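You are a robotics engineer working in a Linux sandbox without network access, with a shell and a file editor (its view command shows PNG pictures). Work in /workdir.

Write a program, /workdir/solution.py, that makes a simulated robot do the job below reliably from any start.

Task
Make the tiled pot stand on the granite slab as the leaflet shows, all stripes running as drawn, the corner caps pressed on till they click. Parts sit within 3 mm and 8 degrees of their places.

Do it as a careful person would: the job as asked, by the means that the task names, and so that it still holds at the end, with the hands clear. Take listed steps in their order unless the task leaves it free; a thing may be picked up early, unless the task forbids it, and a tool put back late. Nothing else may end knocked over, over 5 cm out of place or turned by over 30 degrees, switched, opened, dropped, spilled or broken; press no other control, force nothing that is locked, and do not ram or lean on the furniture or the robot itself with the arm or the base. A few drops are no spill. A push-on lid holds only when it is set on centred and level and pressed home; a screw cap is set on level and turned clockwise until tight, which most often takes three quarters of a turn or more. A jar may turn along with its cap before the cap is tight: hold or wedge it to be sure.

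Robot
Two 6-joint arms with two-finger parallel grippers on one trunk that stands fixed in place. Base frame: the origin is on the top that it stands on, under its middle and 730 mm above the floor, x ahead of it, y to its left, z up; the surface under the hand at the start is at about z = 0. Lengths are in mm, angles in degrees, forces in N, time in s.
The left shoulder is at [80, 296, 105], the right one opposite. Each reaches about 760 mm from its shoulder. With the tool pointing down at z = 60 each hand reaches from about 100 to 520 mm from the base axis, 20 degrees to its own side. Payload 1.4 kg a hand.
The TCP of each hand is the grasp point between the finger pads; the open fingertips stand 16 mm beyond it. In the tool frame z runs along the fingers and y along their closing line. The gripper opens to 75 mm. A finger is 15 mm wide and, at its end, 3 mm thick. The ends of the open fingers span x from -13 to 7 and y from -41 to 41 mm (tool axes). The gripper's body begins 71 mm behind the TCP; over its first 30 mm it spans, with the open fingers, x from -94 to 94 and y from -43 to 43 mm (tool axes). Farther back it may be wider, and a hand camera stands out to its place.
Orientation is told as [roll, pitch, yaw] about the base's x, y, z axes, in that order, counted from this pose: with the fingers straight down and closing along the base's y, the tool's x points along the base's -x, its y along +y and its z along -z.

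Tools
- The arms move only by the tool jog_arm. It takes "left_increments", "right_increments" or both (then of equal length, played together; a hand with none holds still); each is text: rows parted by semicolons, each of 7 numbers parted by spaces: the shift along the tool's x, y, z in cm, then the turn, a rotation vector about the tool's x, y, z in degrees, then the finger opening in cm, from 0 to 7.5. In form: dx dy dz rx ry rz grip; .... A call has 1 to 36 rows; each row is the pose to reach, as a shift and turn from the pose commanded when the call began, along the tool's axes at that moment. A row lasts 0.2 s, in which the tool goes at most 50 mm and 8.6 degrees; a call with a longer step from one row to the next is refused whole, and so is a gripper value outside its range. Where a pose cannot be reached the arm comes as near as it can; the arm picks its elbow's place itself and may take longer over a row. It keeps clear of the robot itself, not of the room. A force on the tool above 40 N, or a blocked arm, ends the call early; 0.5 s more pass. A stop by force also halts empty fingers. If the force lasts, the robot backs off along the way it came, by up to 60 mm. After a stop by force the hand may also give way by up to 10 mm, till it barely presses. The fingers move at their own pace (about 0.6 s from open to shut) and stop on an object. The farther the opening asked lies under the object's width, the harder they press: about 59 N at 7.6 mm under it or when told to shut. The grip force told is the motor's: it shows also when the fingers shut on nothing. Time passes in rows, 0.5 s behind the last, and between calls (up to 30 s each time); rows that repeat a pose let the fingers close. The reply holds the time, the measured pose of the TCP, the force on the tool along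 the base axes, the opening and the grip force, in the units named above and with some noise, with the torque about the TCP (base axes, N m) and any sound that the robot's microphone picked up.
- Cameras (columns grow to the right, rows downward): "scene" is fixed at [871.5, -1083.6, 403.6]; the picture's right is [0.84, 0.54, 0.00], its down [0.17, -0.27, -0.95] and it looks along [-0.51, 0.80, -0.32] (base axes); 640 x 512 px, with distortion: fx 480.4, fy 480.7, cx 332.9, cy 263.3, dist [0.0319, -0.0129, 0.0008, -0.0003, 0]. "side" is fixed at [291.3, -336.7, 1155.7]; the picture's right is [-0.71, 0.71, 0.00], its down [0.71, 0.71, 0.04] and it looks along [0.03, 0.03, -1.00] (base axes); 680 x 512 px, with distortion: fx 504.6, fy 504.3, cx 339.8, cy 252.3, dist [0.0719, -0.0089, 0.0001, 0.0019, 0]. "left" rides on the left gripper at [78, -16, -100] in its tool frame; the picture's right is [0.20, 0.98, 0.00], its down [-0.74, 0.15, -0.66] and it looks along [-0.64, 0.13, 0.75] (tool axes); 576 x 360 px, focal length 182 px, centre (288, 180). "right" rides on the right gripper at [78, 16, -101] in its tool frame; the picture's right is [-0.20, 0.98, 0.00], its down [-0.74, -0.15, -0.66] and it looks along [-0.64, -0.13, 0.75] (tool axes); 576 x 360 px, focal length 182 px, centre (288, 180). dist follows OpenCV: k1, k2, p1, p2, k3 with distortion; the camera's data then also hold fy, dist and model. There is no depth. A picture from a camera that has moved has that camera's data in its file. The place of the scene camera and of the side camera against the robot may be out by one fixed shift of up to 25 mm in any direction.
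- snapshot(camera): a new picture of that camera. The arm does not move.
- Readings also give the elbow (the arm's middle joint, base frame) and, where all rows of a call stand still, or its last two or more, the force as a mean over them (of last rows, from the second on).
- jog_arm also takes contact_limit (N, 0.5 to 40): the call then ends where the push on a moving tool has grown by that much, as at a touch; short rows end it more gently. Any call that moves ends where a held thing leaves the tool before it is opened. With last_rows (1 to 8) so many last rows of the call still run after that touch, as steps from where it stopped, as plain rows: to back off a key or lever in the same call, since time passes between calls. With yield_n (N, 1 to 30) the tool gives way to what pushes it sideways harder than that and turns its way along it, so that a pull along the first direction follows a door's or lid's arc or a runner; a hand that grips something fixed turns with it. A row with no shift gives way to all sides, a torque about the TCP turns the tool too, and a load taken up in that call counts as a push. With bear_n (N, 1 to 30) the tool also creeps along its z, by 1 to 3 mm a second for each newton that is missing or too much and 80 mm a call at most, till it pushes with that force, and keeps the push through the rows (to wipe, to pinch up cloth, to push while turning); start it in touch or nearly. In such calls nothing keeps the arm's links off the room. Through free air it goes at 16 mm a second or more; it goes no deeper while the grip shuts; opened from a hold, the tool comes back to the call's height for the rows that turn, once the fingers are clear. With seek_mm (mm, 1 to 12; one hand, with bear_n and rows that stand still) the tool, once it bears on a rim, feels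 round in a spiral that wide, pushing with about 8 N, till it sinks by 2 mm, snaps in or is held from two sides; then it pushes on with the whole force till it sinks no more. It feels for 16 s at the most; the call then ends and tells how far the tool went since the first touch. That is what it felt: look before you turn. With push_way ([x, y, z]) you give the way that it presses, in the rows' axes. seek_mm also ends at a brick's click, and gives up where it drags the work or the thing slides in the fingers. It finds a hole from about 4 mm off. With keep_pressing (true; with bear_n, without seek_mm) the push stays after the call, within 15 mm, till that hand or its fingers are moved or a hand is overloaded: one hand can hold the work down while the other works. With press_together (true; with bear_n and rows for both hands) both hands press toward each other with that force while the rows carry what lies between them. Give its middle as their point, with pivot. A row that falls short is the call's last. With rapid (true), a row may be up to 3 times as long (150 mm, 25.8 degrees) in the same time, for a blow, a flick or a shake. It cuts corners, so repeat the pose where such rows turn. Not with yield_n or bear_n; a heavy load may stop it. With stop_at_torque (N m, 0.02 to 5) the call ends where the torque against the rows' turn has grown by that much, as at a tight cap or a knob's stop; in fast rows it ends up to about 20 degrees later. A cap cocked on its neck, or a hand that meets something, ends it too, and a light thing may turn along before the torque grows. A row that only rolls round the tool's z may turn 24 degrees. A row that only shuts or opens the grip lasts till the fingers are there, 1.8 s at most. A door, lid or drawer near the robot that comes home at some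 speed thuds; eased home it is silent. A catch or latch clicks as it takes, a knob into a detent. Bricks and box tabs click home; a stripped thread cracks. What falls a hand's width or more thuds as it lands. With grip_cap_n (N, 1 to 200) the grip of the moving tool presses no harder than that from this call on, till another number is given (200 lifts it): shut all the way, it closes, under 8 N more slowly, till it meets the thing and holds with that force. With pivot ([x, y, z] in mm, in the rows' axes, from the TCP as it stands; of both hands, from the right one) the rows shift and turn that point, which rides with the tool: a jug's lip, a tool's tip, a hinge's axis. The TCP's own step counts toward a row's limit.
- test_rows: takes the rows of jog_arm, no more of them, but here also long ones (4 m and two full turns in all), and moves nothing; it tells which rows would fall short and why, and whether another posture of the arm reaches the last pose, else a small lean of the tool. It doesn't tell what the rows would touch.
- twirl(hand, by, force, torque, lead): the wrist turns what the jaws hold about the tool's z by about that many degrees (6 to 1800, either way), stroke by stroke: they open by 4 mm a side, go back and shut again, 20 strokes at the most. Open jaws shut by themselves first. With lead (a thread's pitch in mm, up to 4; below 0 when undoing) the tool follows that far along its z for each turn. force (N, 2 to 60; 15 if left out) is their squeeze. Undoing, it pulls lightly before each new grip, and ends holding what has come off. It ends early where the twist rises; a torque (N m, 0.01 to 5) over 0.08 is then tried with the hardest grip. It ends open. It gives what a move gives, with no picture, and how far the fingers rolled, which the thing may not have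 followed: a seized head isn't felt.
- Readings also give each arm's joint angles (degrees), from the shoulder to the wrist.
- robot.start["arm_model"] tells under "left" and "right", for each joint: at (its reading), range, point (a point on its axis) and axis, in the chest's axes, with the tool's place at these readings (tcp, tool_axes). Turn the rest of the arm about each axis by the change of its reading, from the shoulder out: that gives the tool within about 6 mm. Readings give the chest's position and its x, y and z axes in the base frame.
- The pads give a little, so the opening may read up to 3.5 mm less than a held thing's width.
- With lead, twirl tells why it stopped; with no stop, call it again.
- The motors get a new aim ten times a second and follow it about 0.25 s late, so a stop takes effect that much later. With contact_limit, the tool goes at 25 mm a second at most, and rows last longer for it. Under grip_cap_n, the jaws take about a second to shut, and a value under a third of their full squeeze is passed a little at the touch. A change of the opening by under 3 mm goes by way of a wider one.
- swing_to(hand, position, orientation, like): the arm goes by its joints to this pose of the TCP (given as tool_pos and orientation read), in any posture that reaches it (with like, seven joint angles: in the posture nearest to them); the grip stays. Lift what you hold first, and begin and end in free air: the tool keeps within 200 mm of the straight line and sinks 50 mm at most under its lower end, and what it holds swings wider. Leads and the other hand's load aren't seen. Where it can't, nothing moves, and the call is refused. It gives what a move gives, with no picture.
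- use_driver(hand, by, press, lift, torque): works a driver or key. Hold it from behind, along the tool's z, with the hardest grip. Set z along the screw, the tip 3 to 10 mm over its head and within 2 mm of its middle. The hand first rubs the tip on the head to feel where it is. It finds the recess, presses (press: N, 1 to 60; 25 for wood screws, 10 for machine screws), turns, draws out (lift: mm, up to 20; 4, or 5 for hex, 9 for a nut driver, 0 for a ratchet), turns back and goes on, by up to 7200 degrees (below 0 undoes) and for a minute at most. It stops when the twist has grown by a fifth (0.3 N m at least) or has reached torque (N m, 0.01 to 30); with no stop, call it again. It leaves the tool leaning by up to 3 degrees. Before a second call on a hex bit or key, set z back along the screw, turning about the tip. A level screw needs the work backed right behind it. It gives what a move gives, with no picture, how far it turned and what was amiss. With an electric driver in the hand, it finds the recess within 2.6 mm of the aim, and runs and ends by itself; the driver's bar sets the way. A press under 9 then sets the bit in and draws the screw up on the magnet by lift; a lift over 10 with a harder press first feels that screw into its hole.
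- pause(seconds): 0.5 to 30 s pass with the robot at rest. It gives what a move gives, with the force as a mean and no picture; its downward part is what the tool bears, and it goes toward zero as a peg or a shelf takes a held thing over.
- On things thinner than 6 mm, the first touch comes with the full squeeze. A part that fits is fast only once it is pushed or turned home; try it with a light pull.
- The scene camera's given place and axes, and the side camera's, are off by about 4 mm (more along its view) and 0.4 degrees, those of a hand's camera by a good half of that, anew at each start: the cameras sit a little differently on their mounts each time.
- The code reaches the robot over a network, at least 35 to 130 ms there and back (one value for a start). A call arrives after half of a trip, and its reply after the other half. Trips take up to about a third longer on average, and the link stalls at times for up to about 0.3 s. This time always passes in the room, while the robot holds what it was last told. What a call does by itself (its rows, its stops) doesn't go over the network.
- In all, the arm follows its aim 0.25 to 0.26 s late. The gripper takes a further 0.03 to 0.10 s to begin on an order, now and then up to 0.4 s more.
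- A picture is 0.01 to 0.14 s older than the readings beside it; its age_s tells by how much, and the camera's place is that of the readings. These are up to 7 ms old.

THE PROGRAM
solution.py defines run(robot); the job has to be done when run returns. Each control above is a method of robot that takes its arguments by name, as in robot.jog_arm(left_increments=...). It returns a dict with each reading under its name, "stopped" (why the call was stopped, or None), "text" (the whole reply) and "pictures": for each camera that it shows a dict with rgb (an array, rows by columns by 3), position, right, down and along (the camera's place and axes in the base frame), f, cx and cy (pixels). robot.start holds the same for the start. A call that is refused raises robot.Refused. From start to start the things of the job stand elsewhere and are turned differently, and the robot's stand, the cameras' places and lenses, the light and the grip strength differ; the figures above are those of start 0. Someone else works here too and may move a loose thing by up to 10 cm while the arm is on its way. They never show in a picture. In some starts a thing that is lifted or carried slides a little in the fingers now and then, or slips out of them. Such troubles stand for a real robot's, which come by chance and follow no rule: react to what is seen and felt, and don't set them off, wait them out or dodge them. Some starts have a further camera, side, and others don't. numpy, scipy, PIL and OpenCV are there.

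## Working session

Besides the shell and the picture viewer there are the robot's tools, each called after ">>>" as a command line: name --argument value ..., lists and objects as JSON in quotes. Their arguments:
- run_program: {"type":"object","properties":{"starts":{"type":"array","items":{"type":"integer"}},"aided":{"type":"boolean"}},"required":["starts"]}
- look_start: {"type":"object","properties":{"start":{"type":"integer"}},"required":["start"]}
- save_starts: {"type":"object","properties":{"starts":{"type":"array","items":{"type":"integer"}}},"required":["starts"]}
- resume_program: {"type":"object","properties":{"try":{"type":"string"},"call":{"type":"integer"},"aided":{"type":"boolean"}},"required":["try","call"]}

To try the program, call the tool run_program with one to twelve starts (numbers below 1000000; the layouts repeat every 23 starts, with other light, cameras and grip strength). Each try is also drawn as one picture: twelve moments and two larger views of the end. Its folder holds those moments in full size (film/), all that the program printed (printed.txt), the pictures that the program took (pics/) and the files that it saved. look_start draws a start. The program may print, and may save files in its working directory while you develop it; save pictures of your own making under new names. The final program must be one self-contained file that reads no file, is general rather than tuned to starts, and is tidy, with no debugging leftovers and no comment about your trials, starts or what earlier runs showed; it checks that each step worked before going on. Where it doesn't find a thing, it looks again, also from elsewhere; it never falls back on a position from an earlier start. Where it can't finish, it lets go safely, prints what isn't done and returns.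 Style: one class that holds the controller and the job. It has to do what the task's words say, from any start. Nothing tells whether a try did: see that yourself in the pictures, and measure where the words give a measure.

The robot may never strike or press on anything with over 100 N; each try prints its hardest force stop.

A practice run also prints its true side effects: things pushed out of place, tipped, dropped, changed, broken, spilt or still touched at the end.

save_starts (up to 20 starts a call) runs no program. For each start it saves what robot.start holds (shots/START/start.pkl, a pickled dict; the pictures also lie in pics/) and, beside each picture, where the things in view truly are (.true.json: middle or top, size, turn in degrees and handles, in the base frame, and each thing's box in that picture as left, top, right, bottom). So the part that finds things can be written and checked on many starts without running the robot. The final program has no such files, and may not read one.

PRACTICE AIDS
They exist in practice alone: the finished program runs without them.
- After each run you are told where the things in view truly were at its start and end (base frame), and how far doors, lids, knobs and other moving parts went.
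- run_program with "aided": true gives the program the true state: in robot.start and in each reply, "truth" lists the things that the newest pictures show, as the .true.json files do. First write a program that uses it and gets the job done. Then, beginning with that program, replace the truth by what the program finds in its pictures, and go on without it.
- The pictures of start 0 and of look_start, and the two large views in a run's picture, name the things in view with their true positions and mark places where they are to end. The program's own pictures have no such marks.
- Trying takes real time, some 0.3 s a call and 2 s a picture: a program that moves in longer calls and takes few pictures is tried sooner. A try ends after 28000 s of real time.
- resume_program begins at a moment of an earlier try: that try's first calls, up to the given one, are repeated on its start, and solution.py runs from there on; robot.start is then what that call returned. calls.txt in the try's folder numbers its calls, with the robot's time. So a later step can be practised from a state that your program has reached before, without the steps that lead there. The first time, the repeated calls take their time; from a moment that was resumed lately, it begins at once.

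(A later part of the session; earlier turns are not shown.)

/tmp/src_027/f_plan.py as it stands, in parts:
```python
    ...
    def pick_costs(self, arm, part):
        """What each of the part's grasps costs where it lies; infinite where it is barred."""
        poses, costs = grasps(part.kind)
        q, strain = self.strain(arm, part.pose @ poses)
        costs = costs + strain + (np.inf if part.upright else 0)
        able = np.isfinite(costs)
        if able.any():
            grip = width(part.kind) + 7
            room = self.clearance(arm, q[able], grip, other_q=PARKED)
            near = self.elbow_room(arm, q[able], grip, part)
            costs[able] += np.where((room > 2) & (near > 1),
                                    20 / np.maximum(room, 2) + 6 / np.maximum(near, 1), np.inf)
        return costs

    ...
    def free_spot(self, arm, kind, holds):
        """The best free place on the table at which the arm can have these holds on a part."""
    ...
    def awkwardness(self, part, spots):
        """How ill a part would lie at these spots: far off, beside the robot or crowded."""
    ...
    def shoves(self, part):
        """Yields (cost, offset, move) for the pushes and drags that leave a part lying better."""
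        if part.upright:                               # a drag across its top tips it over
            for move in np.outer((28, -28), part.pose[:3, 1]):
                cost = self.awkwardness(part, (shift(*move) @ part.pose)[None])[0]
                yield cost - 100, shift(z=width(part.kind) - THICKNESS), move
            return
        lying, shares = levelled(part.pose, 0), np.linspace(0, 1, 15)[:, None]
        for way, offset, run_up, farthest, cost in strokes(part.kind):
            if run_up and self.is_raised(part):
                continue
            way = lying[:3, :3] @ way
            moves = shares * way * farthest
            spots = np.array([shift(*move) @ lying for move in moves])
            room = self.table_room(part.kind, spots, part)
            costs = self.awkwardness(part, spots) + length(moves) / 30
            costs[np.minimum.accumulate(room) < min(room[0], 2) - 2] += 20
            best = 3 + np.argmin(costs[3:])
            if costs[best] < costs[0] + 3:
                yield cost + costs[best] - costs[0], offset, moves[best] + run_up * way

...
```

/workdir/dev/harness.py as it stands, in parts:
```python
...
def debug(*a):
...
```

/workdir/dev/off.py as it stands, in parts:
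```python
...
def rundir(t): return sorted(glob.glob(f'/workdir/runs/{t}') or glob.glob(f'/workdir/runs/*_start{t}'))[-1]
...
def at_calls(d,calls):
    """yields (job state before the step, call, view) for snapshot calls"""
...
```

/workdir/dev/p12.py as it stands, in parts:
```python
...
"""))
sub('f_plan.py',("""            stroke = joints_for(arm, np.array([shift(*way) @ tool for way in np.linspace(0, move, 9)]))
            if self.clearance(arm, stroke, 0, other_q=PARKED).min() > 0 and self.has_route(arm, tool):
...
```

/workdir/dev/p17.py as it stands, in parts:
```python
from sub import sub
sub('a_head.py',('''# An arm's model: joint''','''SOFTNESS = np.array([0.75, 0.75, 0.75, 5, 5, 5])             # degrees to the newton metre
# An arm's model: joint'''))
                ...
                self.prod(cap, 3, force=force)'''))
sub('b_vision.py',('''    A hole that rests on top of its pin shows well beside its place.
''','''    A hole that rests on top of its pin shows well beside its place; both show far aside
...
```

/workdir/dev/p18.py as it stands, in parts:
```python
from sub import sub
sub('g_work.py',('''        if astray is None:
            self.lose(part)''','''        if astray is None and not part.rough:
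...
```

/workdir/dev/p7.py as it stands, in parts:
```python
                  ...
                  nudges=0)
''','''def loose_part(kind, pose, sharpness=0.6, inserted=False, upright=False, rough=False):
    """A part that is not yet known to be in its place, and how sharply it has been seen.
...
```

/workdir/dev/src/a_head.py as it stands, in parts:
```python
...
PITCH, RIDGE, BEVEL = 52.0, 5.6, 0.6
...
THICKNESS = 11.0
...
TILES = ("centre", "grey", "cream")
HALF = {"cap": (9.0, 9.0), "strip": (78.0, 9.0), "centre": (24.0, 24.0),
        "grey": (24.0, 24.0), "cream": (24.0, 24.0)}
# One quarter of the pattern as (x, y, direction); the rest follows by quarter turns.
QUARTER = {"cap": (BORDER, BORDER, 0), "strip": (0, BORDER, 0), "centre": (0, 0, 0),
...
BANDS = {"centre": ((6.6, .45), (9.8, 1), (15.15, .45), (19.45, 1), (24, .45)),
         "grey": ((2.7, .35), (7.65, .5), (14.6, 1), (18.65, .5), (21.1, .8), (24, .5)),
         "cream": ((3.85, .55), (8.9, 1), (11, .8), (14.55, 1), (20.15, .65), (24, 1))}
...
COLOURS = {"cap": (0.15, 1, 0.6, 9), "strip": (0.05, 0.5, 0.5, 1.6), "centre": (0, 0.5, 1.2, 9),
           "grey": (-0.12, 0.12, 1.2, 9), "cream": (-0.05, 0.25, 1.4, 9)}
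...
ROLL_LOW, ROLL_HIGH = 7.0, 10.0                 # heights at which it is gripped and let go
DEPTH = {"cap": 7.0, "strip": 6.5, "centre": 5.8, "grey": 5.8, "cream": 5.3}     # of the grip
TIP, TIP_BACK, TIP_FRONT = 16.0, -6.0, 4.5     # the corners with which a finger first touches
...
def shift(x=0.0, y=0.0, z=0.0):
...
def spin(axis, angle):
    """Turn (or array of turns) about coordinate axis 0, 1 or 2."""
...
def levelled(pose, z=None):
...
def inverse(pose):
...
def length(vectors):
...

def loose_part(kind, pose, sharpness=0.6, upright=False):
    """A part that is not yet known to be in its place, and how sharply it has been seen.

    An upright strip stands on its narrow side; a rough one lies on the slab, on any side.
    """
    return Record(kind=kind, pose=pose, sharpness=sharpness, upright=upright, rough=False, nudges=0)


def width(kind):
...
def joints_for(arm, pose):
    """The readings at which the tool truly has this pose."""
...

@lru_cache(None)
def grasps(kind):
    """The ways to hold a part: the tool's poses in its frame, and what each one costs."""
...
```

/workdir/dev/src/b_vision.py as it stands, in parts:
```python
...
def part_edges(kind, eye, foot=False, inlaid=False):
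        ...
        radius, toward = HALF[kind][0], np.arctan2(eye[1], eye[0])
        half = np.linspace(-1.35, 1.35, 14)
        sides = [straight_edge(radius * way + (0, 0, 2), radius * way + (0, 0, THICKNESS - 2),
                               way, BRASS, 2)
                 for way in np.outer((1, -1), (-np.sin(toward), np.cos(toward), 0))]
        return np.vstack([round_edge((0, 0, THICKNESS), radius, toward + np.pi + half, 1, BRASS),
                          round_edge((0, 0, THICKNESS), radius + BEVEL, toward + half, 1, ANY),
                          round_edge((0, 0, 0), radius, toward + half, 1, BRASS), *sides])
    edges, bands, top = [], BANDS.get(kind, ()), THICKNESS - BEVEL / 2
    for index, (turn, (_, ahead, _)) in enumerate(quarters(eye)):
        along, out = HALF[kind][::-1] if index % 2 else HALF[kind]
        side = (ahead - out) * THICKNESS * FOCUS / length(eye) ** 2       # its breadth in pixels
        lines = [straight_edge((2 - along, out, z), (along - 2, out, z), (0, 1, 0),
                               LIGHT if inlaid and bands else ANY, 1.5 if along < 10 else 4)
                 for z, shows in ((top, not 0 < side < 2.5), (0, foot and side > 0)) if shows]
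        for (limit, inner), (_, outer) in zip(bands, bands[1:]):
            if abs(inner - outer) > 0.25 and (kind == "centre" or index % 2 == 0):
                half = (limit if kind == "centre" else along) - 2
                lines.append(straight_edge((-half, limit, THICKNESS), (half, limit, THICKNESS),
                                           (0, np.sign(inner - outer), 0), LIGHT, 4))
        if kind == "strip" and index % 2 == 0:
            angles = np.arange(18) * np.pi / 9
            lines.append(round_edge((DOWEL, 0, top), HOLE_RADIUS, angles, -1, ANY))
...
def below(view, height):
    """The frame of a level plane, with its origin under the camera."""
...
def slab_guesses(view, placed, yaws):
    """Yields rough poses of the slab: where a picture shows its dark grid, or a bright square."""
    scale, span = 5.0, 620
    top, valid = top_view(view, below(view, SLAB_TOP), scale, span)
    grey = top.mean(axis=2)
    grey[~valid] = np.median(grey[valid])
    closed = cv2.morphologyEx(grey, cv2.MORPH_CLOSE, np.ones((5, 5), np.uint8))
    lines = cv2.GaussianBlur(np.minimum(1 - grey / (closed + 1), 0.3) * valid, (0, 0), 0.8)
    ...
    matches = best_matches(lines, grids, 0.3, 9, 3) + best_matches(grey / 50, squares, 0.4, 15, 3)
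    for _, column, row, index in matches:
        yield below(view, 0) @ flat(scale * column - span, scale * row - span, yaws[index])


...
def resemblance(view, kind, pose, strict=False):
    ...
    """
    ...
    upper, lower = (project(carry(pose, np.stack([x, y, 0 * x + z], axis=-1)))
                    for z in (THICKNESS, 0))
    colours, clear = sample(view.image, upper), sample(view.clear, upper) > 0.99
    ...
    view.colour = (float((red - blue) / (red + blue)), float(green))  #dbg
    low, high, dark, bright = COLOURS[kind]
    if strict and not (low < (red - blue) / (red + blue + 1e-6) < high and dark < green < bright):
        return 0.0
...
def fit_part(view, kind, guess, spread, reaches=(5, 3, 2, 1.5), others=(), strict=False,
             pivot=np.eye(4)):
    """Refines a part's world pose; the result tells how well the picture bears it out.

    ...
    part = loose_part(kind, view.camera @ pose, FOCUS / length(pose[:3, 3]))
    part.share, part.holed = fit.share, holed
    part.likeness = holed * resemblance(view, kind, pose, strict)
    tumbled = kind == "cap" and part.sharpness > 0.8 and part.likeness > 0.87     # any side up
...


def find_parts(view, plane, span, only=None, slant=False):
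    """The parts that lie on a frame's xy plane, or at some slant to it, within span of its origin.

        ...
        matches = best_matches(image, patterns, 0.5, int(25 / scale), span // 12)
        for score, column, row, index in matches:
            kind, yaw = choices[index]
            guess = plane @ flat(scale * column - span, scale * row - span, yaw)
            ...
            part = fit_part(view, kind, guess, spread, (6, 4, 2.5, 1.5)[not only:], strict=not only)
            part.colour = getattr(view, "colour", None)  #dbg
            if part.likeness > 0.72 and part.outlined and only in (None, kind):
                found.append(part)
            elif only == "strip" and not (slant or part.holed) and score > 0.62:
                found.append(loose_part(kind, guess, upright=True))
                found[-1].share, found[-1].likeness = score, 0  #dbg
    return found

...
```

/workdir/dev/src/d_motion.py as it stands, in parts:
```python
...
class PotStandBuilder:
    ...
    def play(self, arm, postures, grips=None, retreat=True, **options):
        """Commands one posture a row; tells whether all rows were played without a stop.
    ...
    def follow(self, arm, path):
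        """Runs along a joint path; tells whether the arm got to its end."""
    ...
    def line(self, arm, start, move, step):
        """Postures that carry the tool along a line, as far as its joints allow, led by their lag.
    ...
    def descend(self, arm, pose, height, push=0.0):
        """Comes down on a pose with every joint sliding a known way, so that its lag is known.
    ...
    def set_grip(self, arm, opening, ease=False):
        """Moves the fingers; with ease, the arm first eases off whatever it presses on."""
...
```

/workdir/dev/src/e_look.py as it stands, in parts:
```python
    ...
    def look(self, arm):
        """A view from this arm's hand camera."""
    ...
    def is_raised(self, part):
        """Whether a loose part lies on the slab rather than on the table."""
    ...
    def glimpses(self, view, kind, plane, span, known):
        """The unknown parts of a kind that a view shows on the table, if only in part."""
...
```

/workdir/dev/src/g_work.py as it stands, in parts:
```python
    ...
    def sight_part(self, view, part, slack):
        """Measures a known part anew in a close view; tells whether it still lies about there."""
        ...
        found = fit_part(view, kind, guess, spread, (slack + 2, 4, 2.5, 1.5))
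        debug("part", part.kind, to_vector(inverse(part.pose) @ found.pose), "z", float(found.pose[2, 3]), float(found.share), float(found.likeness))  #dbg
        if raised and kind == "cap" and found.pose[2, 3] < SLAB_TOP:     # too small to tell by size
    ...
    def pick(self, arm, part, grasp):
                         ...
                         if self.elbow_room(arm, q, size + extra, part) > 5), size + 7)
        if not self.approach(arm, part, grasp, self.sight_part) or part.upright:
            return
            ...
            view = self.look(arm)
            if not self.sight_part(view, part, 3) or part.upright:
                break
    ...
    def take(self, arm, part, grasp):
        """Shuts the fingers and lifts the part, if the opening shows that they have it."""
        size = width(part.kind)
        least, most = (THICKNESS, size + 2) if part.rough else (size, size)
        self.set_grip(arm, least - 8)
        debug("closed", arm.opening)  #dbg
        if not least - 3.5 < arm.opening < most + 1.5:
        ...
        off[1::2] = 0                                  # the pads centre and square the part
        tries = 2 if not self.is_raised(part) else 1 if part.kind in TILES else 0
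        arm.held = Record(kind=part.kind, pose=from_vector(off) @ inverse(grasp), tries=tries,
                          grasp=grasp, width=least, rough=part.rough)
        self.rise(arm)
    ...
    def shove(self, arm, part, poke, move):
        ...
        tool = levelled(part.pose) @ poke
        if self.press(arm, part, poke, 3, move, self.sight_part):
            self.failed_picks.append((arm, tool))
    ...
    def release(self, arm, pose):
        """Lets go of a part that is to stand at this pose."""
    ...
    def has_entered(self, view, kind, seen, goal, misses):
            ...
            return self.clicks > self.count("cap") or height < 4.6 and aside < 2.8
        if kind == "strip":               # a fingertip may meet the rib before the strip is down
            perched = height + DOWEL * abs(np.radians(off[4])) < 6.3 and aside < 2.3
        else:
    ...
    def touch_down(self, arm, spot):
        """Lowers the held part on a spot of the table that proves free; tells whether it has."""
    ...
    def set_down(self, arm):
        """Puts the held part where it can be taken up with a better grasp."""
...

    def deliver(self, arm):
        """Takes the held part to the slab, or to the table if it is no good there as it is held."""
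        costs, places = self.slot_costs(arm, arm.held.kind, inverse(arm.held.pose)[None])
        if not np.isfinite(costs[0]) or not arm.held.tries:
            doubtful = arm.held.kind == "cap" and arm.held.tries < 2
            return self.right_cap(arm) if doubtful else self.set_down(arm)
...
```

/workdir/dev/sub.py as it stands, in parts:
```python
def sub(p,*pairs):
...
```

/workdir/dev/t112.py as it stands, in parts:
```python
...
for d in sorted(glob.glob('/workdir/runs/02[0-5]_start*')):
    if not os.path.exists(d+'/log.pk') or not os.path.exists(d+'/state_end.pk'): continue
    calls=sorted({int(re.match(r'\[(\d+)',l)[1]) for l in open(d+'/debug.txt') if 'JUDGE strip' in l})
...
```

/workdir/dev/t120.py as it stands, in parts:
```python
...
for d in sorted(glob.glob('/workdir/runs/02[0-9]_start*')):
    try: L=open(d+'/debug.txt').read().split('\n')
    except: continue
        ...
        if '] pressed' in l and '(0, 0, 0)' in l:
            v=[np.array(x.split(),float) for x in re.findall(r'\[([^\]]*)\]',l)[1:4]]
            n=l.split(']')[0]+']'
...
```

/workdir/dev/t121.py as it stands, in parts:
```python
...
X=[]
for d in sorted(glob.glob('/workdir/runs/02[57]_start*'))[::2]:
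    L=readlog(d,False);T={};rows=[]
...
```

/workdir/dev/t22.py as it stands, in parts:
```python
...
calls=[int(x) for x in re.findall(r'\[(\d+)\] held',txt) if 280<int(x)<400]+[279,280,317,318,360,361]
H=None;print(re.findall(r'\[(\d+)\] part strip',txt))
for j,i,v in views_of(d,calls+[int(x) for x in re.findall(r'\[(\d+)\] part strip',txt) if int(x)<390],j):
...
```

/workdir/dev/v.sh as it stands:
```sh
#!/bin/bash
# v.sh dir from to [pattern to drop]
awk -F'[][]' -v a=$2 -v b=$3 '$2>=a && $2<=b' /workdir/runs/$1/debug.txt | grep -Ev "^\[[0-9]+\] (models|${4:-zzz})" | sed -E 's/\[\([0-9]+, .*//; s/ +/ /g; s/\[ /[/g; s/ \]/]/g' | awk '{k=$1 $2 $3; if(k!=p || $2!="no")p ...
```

```bash
cd /workdir/dev; cat > p19.py <<'E'
from sub import sub
sub('a_head.py',('''HALF = {"cap": (9.0, 9.0), "strip": (78.0, 9.0), "centre": (24.0, 24.0),
''','''# Half length and width; "upright" is the look of a strip that stands on its narrow side.
HALF = {"cap": (9.0, 9.0), "strip": (78.0, 9.0), "upright": (78.0, 5.5), "centre": (24.0, 24.0),
'''),
('''DEPTH = {''','''TOPPLE = 52.0                                   # lean at which an upright strip is let fall flat
DEPTH = {'''),
('''def loose_part(kind, pose, sharpness=0.6, upright=False):''','''def loose_part(kind, pose, sharpness=0.6):'''),
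('upright=upright, rough','upright=False, rough'),
('''@lru_cache(None)
def pokes():''','''def toppling_holds(grasp, side):
    """The tool's poses while it leans an upright strip, held by its top, over to one side."""
    edge, top = shift(y=side * THICKNESS / 2), shift(z=width("strip") - THICKNESS)
    return edge @ spin(0, np.linspace(0, -side * TOPPLE, 21)) @ inverse(edge) @ top @ grasp


@lru_cache(None)
def pokes():'''))
sub('b_vision.py',('''    edges, bands, top = [], BANDS.get(kind, ()), THICKNESS - BEVEL / 2
''','''    edges, bands, top = [], BANDS.get(kind, ()), THICKNESS - BEVEL / 2
'''),
('(0, foot and side > 0)) if shows]','(FOOT_AT.get(kind, 0), foot and side > 0))\n                 if shows]'),
('''    if kind == "strip":
        return np.float32(np.clip((red - green)''','''    if kind in ("strip", "upright"):
        return np.float32(np.clip((red - green)'''),
('for z in (THICKNESS, 0))','for z in (THICKNESS, FOOT_AT.get(kind, 0)))'),
('''    low, high, dark, bright = COLOURS[kind]
''','''    low, high, dark, bright = COLOURS.get(kind, COLOURS["strip"])
'''),
('''def find_parts(view''','''def or_upright(view, part, guess):
    """A part as it has been fitted, or a strip on its narrow side if the view rather shows that."""
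    if part.kind != "strip" or part.share > 0.8 and part.likeness > 0.72:
        return part
    fits = [fit_part(view, "upright", levelled(guess, -FOOT_AT["upright"]) @ shift(x, y),
                     (8, 6, 1.5, 0.3, 0.3, 6), (8, 4, 2.5, 1.5))
            for x, y in itertools.product((-14, 0, 14), (-5, 5))]
    best = max(fits, key=lambda fit: fit.share + fit.likeness)
    best.kind, best.pose, best.upright = "strip", levelled(best.pose, 0), True
    debug("upright?", part.pose[:2, 3], float(part.share), float(part.likeness), best.pose[:2, 3], float(best.share), float(best.likeness))  #dbg
    better = best.share + best.likeness > part.share + part.likeness + 0.2
    return best if better and best.share > 0.7 else part


def find_parts(view'''),
('''            part.colour = getattr''','''            part = or_upright(view, part, guess) if only and not slant else part
            part.colour = getattr'''),
('''            elif only == "strip" and not (slant or part.holed) and score > 0.62:
                found.append(loose_part(kind, guess, upright=True))
                found[-1].share, found[-1].likeness = score, 0  #dbg
''',''),
('for score, column, row, index in matches:\n            kind, yaw','for _, column, row, index in matches:\n            kind, yaw'),
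('''    part.share, part.holed = fit.share, holed
    part.likeness = holed''','''    part.share, part.likeness = fit.share, holed'''))
sub('a_head.py',('''# One quarter of the''','''FOOT_AT = {"upright": -7.0}                     # where a foot lies below the part's frame
# One quarter of the'''))
sub('f_plan.py',('costs + strain + (np.inf if part.upright else 0)','costs + strain'),
('''        if part.upright:                               # a drag across its top tips it over
            for move in np.outer((28, -28), part.pose[:3, 1]):
                cost = self.awkwardness(part, (shift(*move) @ part.pose)[None])[0]
                yield cost - 100, shift(z=width(part.kind) - THICKNESS), move
            return
''',''))
sub('g_work.py',('''        debug("part", part.kind''','''        found = found if raised else or_upright(view, found, guess)
        debug("part", part.kind'''),
('''self.sight_part) or part.upright:''','''self.sight_part):'''),
('''self.sight_part(view, part, 3) or part.upright:''','''self.sight_part(view, part, 3):'''),
('''        size = width(part.kind)
        least, most = (THICKNESS, size + 2) if part.rough else (size, size)
        self.set_grip(arm, least - 8)
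''','''        size, rough = width(part.kind), part.rough or part.upright
        self.set_grip(arm, size - 8)
        if part.kind == "strip" and (rough or arm.opening < size - 3.5):
            rough = True
            self.set_grip(arm, THICKNESS - 8)
        least, most = (THICKNESS, size + 2) if rough else (size, size)
'''),
('''        tries = 2 if not self.is_raised(part) else 1 if part.kind in TILES else 0
''','''        tries = int(part.kind in TILES) if rough or self.is_raised(part) else 2
'''),
('width=least, rough=part.rough)','width=least, rough=rough)'),
('''    def deliver(self, arm):''','''    def lay_flat(self, arm):
        """Sets down a strip that stands upright in the fingers, and leans it over till it falls."""
        for side in (1, -1):
            holds = toppling_holds(arm.held.grasp, side)
            spot = self.free_spot(arm, "strip", [arm.held.grasp, *holds[10::10]])
            if spot is not None:
                break
        else:
            return self.set_down(arm)
        if not self.touch_down(arm, spot):
            return
        self.set_grip(arm, width("strip") + 8, ease=True)
        self.descend(arm, spot @ holds[0], 6)
        self.set_grip(arm, THICKNESS - 8)
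        debug("TOPPLE", side, arm.opening, arm.q, joints_for(arm, spot @ holds[-1])); self.look(arm)  #dbg
        if arm.held is not None:
            self.follow(arm, np.vstack([arm.command, joints_for(arm, spot @ holds)]))
            self.descend(arm, spot @ holds[-1], 6)
            debug("leant over", arm.opening, arm.force); self.look(arm)  #dbg
            self.set_grip(arm, THICKNESS + 5)
            away = 30 * side * spot[:3, 1] + (0, 0, 4)
            self.play(arm, self.line(arm, spot @ holds[-1], away, 3))
            self.look(arm)  #dbg
        if arm.held is not None:
            self.release(arm, spot @ shift(y=side * (width("strip") + THICKNESS) / 2))

    def deliver(self, arm):'''),
('''        if not np.isfinite(costs[0]) or not arm.held.tries:
''','''        if arm.held.rough and arm.opening < THICKNESS + 3:
            return self.lay_flat(arm)
        if not np.isfinite(costs[0]) or not arm.held.tries:
'''))
E
PYTHONPATH=. python3 p19.py; grep -n "holed" src/*.py | cut -c1-120; cat > t125.py <<'E'
from off import *
d=rundir(sys.argv[1]);a,b=int(sys.argv[2]),int(sys.argv[3]);xy=np.array([float(c) for c in sys.argv[4].split(',')])
import io,contextlib
for j,i,v in at_calls(d,range(a,b)):
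    o=io.StringIO();t=time.time()
    with contextlib.redirect_stdout(o): F=j.glimpses(v,'strip',below(v,0),520,[])
    U=[re.sub(r' +',' ',l.split('upright?')[1]) for l in o.getvalue().split('\n') if 'upright?' in l and length(np.array(re.findall(r'\[([^\]]*)\]',l)[1].split(),float)-xy)<45]
    print(i,round(time.time()-t,1),[(tuple(p.pose[:2,3].round().astype(int).tolist()),'U'*p.upright) for p in F],U)
E
python3 t125.py 028_start208 226 330 188,148; python3 t125.py 028_start210 438 480 540,-90
```

```text
src/b_vision.py:335:    start, holed = prior, True
src/b_vision.py:340:        holed = matched is not None
src/b_vision.py:341:        start, reaches = matched @ pivot if holed else start, (4, 3, 2, 1.5)
src/b_vision.py:345:    part.share, part.likeness = fit.share, holed * resemblance(view, kind, pose, strict)
[0] heard snap 5
[0] heard snap 6
[0] heard snap 7
[0] heard snap 8
226 0.8 [] []
228 0.6 [((177, 148), 'U')] [' [195.59 173.2 ] 0.68 0.73 [177.05 147.79] 0.94 1.00']
230 0.6 [((181, 150), 'U')] [' [171.73 138.72] 0.46 0.75 [180.59 149.53] 1.00 1.00']
232 0.5 [((181, 149), 'U')] [' [164.43 120.79] 0.23 0.72 [181.09 149.35] 0.94 1.00']
235 0.5 [((179, 152), 'U')] [' [170.29 138.33] 0.45 0.81 [179.23 152.02] 1.00 1.00']
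237 0.7 [((181, 153), 'U')] [' [177.74 154.17] 0.49 0.64 [181.11 152.69] 0.90 1.00']
239 0.7 [((181, 153), 'U')] [' [195.2 172.58] 0.47 0.90 [181.07 152.52] 1.00 1.00']
241 0.7 [((182, 153), 'U')] [' [174.53 142.69] 0.32 0.81 [181.55 152.71] 0.88 0.91']
243 1.0 [((180, 151), 'U')] [' [182.53 147.53] 0.52 0.73 [179.8 150.62] 1.00 1.00']
245 0.8 [((180, 152), 'U')] [' [183.03 150.65] 0.47 0.69 [180.04 151.67] 0.99 1.00']
247 0.4 [] []
250 0.4 [] []
253 0.6 [] []
255 0.5 [] []
258 0.4 [] []
261 0.4 [] []
264 0.7 [] []
267 0.4 [] []
270 0.5 [((181, 153), 'U')] [' [184.48 152.26] 0.50 0.75 [180.63 152.54] 1.00 1.00']
272 0.9 [((181, 152), 'U')] [' [182.71 148.79] 0.45 0.72 [180.99 152.09] 0.99 1.00']
274 0.5 [] []
278 0.4 [] []
280 0.5 [((179, 152), 'U')] [' [178.29 144.6 ] 0.73 0.95 [178.72 152.36] 1.00 1.00']
284 0.5 [((177, 142), 'U')] [' [172.37 125.28] 0.49 0.70 [177.07 141.73] 0.98 1.00']
286 0.6 [((180, 152), 'U')] [' [169.53 127.44] 0.44 0.79 [180.01 152.09] 0.99 1.00']
288 0.7 [((181, 153), 'U')] [' [185.25 151.24] 0.58 0.00 [181.43 152.85] 1.00 1.00']
290 0.7 [((184, 155), 'U')] [' [172.32 126.63] 0.41 0.56 [184.11 155.1 ] 0.92 0.99']
292 0.4 [] []
295 0.6 [((181, 152), 'U'), ((166, 127), 'U')] [' [174.9 133.61] 0.68 0.00 [180.87 151.89] 1.00 1.00']
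299 0.4 [] []
302 0.6 [] []
304 0.7 [((180, 152), 'U')] [' [172.42 132.68] 0.46 0.68 [180.19 152.44] 1.00 1.00']
307 0.5 [] []
310 0.4 [] []
313 0.4 [] []
316 0.4 [] []
319 0.5 [((178, 149), 'U')] [' [187.34 158.58] 0.61 0.88 [177.86 149.38] 0.99 1.00']
321 0.5 [((183, 160), 'U')] [' [184.39 169.5 ] 0.38 0.54 [183.35 160.12] 0.99 1.00']
323 0.6 [] [' [176.73 150. ] 0.44 0.58 [180.73 150.13] 0.99 0.66']
325 0.5 [] [' [196.63 185.84] 0.41 0.60 [180.77 150.28] 1.00 0.65']
328 0.7 [((181, 152), 'U')] [' [181.54 144.39] 0.40 0.68 [180.87 151.53] 1.00 1.00']
[0] heard snap 5
[0] heard snap 6
[0] heard snap 7
[0] heard snap 8
438 0.8 [((539, -96), 'U')] [' [519.76 -80.51] 0.49 0.83 [538.9 -95.71] 0.84 0.89']
441 0.8 [((534, -92), 'U')] [' [533.58 -95.93] 0.50 0.00 [534.26 -92.24] 1.00 1.00']
444 0.6 [((536, -95), 'U'), ((493, -64), 'U')] [' [516.35 -79.75] 0.51 0.85 [535.71 -94.94] 0.98 1.00', ' [517.58 -77.72] 0.23 0.83 [493.43 -64.13] 0.80 0.86']
447 0.5 [((553, -105), 'U')] []
450 0.8 [((553, -100), '')] [' [553.28 -99.97] 0.45 0.81 [539.2 -93.48] 0.42 0.59']
452 0.8 [((535, -95), 'U')] [' [539.91 -95.17] 0.58 0.00 [535.35 -94.72] 0.95 1.00']
455 0.6 [((552, -106), 'U'), ((508, -75), 'U')] [' [516.1 -79.52] 0.54 0.89 [ 551.71 -106.49] 0.94 1.00', ' [510.91 -75.4 ] 0.48 0.89 [507.95 -74.73] 0.88 0.90']
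459 0.6 [((535, -91), 'U')] [' [534.97 -91.31] 0.41 0.00 [534.8 -90.86] 1.00 1.00']
462 0.6 [((536, -95), 'U')] [' [530.14 -88.41] 0.31 0.90 [536.41 -94.6 ] 0.97 1.00']
470 0.7 [((536, -93), 'U')] [' [510.29 -74.01] 0.32 0.78 [535.93 -92.56] 0.80 1.00']
473 0.9 [((536, -93), 'U')] [' [521.6 -78.42] 0.39 0.81 [535.77 -92.61] 0.88 1.00']
```

```bash
cd /workdir/dev; cat > t126.py <<'E'
from off import *
import io,contextlib
n=u=0
for d in sorted(glob.glob('/workdir/runs/02[57]_start*'))[int(sys.argv[1])::2]:
    if not os.path.exists(d+'/state_end.pk') or not os.path.exists(d+'/log.pk'): continue
    calls=[]
    for l in open(d+'/debug.txt'):
        c=int(l[1:l.index(']')]) if re.match(r'\[\d+\]',l) else 0
        if '] part strip' in l and (float(l.split()[-2])<=0.8 or float(l.split()[-1])<=.72) or '] search strip' in l and len(calls)<14: calls.append(c)
    o=io.StringIO()
    with contextlib.redirect_stdout(o):
        R=[(i,j.glimpses(v,'strip',below(v,0),520,[])) for j,i,v in at_calls(d,calls[:22])]
    n+=len(R)
    print(d[-12:],len(R),[(i,p.pose[:2,3].round().tolist(),round(float(p.share),2),round(float(p.sharpness),2)) for i,F in R for p in F if p.upright],flush=True)
E
(timeout 500 python3 t126.py 0 > /tmp/a.txt 2>&1 &  timeout 500 python3 t126.py 1 > /tmp/b.txt 2>&1; wait); cat /tmp/a.txt /tmp/b.txt | cut -c1-400
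```

```text
025_start234 1 []
025_start236 2 []
025_start239 0 []
025_start241 0 []
025_start243 3 []
025_start246 3 []
027_start207 7 [(206, [689.0, -468.0], 0.83, 0.88), (206, [705.0, -461.0], 0.78, 0.81), (212, [706.0, -450.0], 0.8, 0.82)]
027_start210 1 []
027_start217 15 []
027_start220 14 []
027_start223 14 [(201, [578.0, -530.0], 0.9, 0.35), (201, [578.0, -530.0], 0.88, 0.35)]
027_start244 14 []
025_start235 11 [(177, [469.0, -440.0], 1.0, 1.24), (223, [790.0, -335.0], 0.86, 0.32), (282, [776.0, -406.0], 0.94, 0.5)]
025_start238 2 []
025_start240 0 []
025_start242 0 []
025_start245 2 []
025_start251 1 []
027_start208 22 []
027_start212 5 []
027_start218 22 []
027_start222 0 []
027_start230 5 []
027_start248 5 []
```

```bash
cd /workdir/dev; python3 shw.py 027_start207:206,212 027_start223:201 025_start235:177,223,282; ./v.sh 025_start235 170 182 'descend|held|\] slab'; ./v.sh 027_start207 198 215 'descend|held|\] slab'
```

```text
[170] slab [-0.14 0.35 1.84 0.19 -0.02 0.47] 385 0.99 
[171] heard snap 4
[172] pressed [0.9 1.1 8.1] [0.68 -1.49 2.49] [1.54 0.57 -2.49] (0, 0, 0)
[174] choose strip right [489.67 -401.64] tilt 12.00 3.48
[177] part strip [-22.97 -2.3 -2.72 0.2 0.08 -2.04] z -2.52 0.20 0.00
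[177] near [(array([484.21, -433.67]), False, 0.6836734693877551)]
[177] choose strip right [484.21 -433.67] tilt 0.00 3.60
[180] part strip [-1.12 0.57 -1.28 -0.17 0.09 0.94] z -0.21 1.00 1.00
[198] opened 26.10 [0.21 -0.87 0.81]
[200] slab [0.37 0.72 1.21 0. -0.01 0.01] 462 0.93 
[200] hole 50.00 [0.5 0. 0.] [0.05 -0.11] (0.06546396017074585, 0.8485054969787598)
[200] hole -50.00 [0. 1. 0.] [0.7 -0.11] (0.03939991444349289, 0.9704592227935791)
[200] JUDGE strip [0.77 0.89 -0.16 1.04 3.14 -0.79] 0.72 0.84 True 
[200] choose strip right [589.67 -410.37] tilt 22.00 4.75
[203] part strip [0.01 0. -1.5 0.07 -0.34 -0.] z 0.00 0.00 0.00
[203] near [(array([658.04, -473.1]), False, 1.0)]
[203] choose strip right [658.04 -473.1] tilt 39.00 57.44
[206] part strip [3.77 -1.98 1.57 0.06 -0.61 -0.05] z 1.80 0.47 0.87
[209] part strip [-4.6 2.94 -1.37 0.03 0.27 0.09] z 0.37 0.93 0.71
[209] pick miss [4.58 -0.34 1.73] [2.6 -1.7 -0.2]
[212] part strip [-0.17 -0.04 -0.33 -0.09 -0.02 -0.7] z 0.04 0.71 0.79
[212] pick miss [-1.88 1.69 -1.29] [2.5 -1.4 0.6]
[213] closed 16.80
[215] spot [330. -120.]
```

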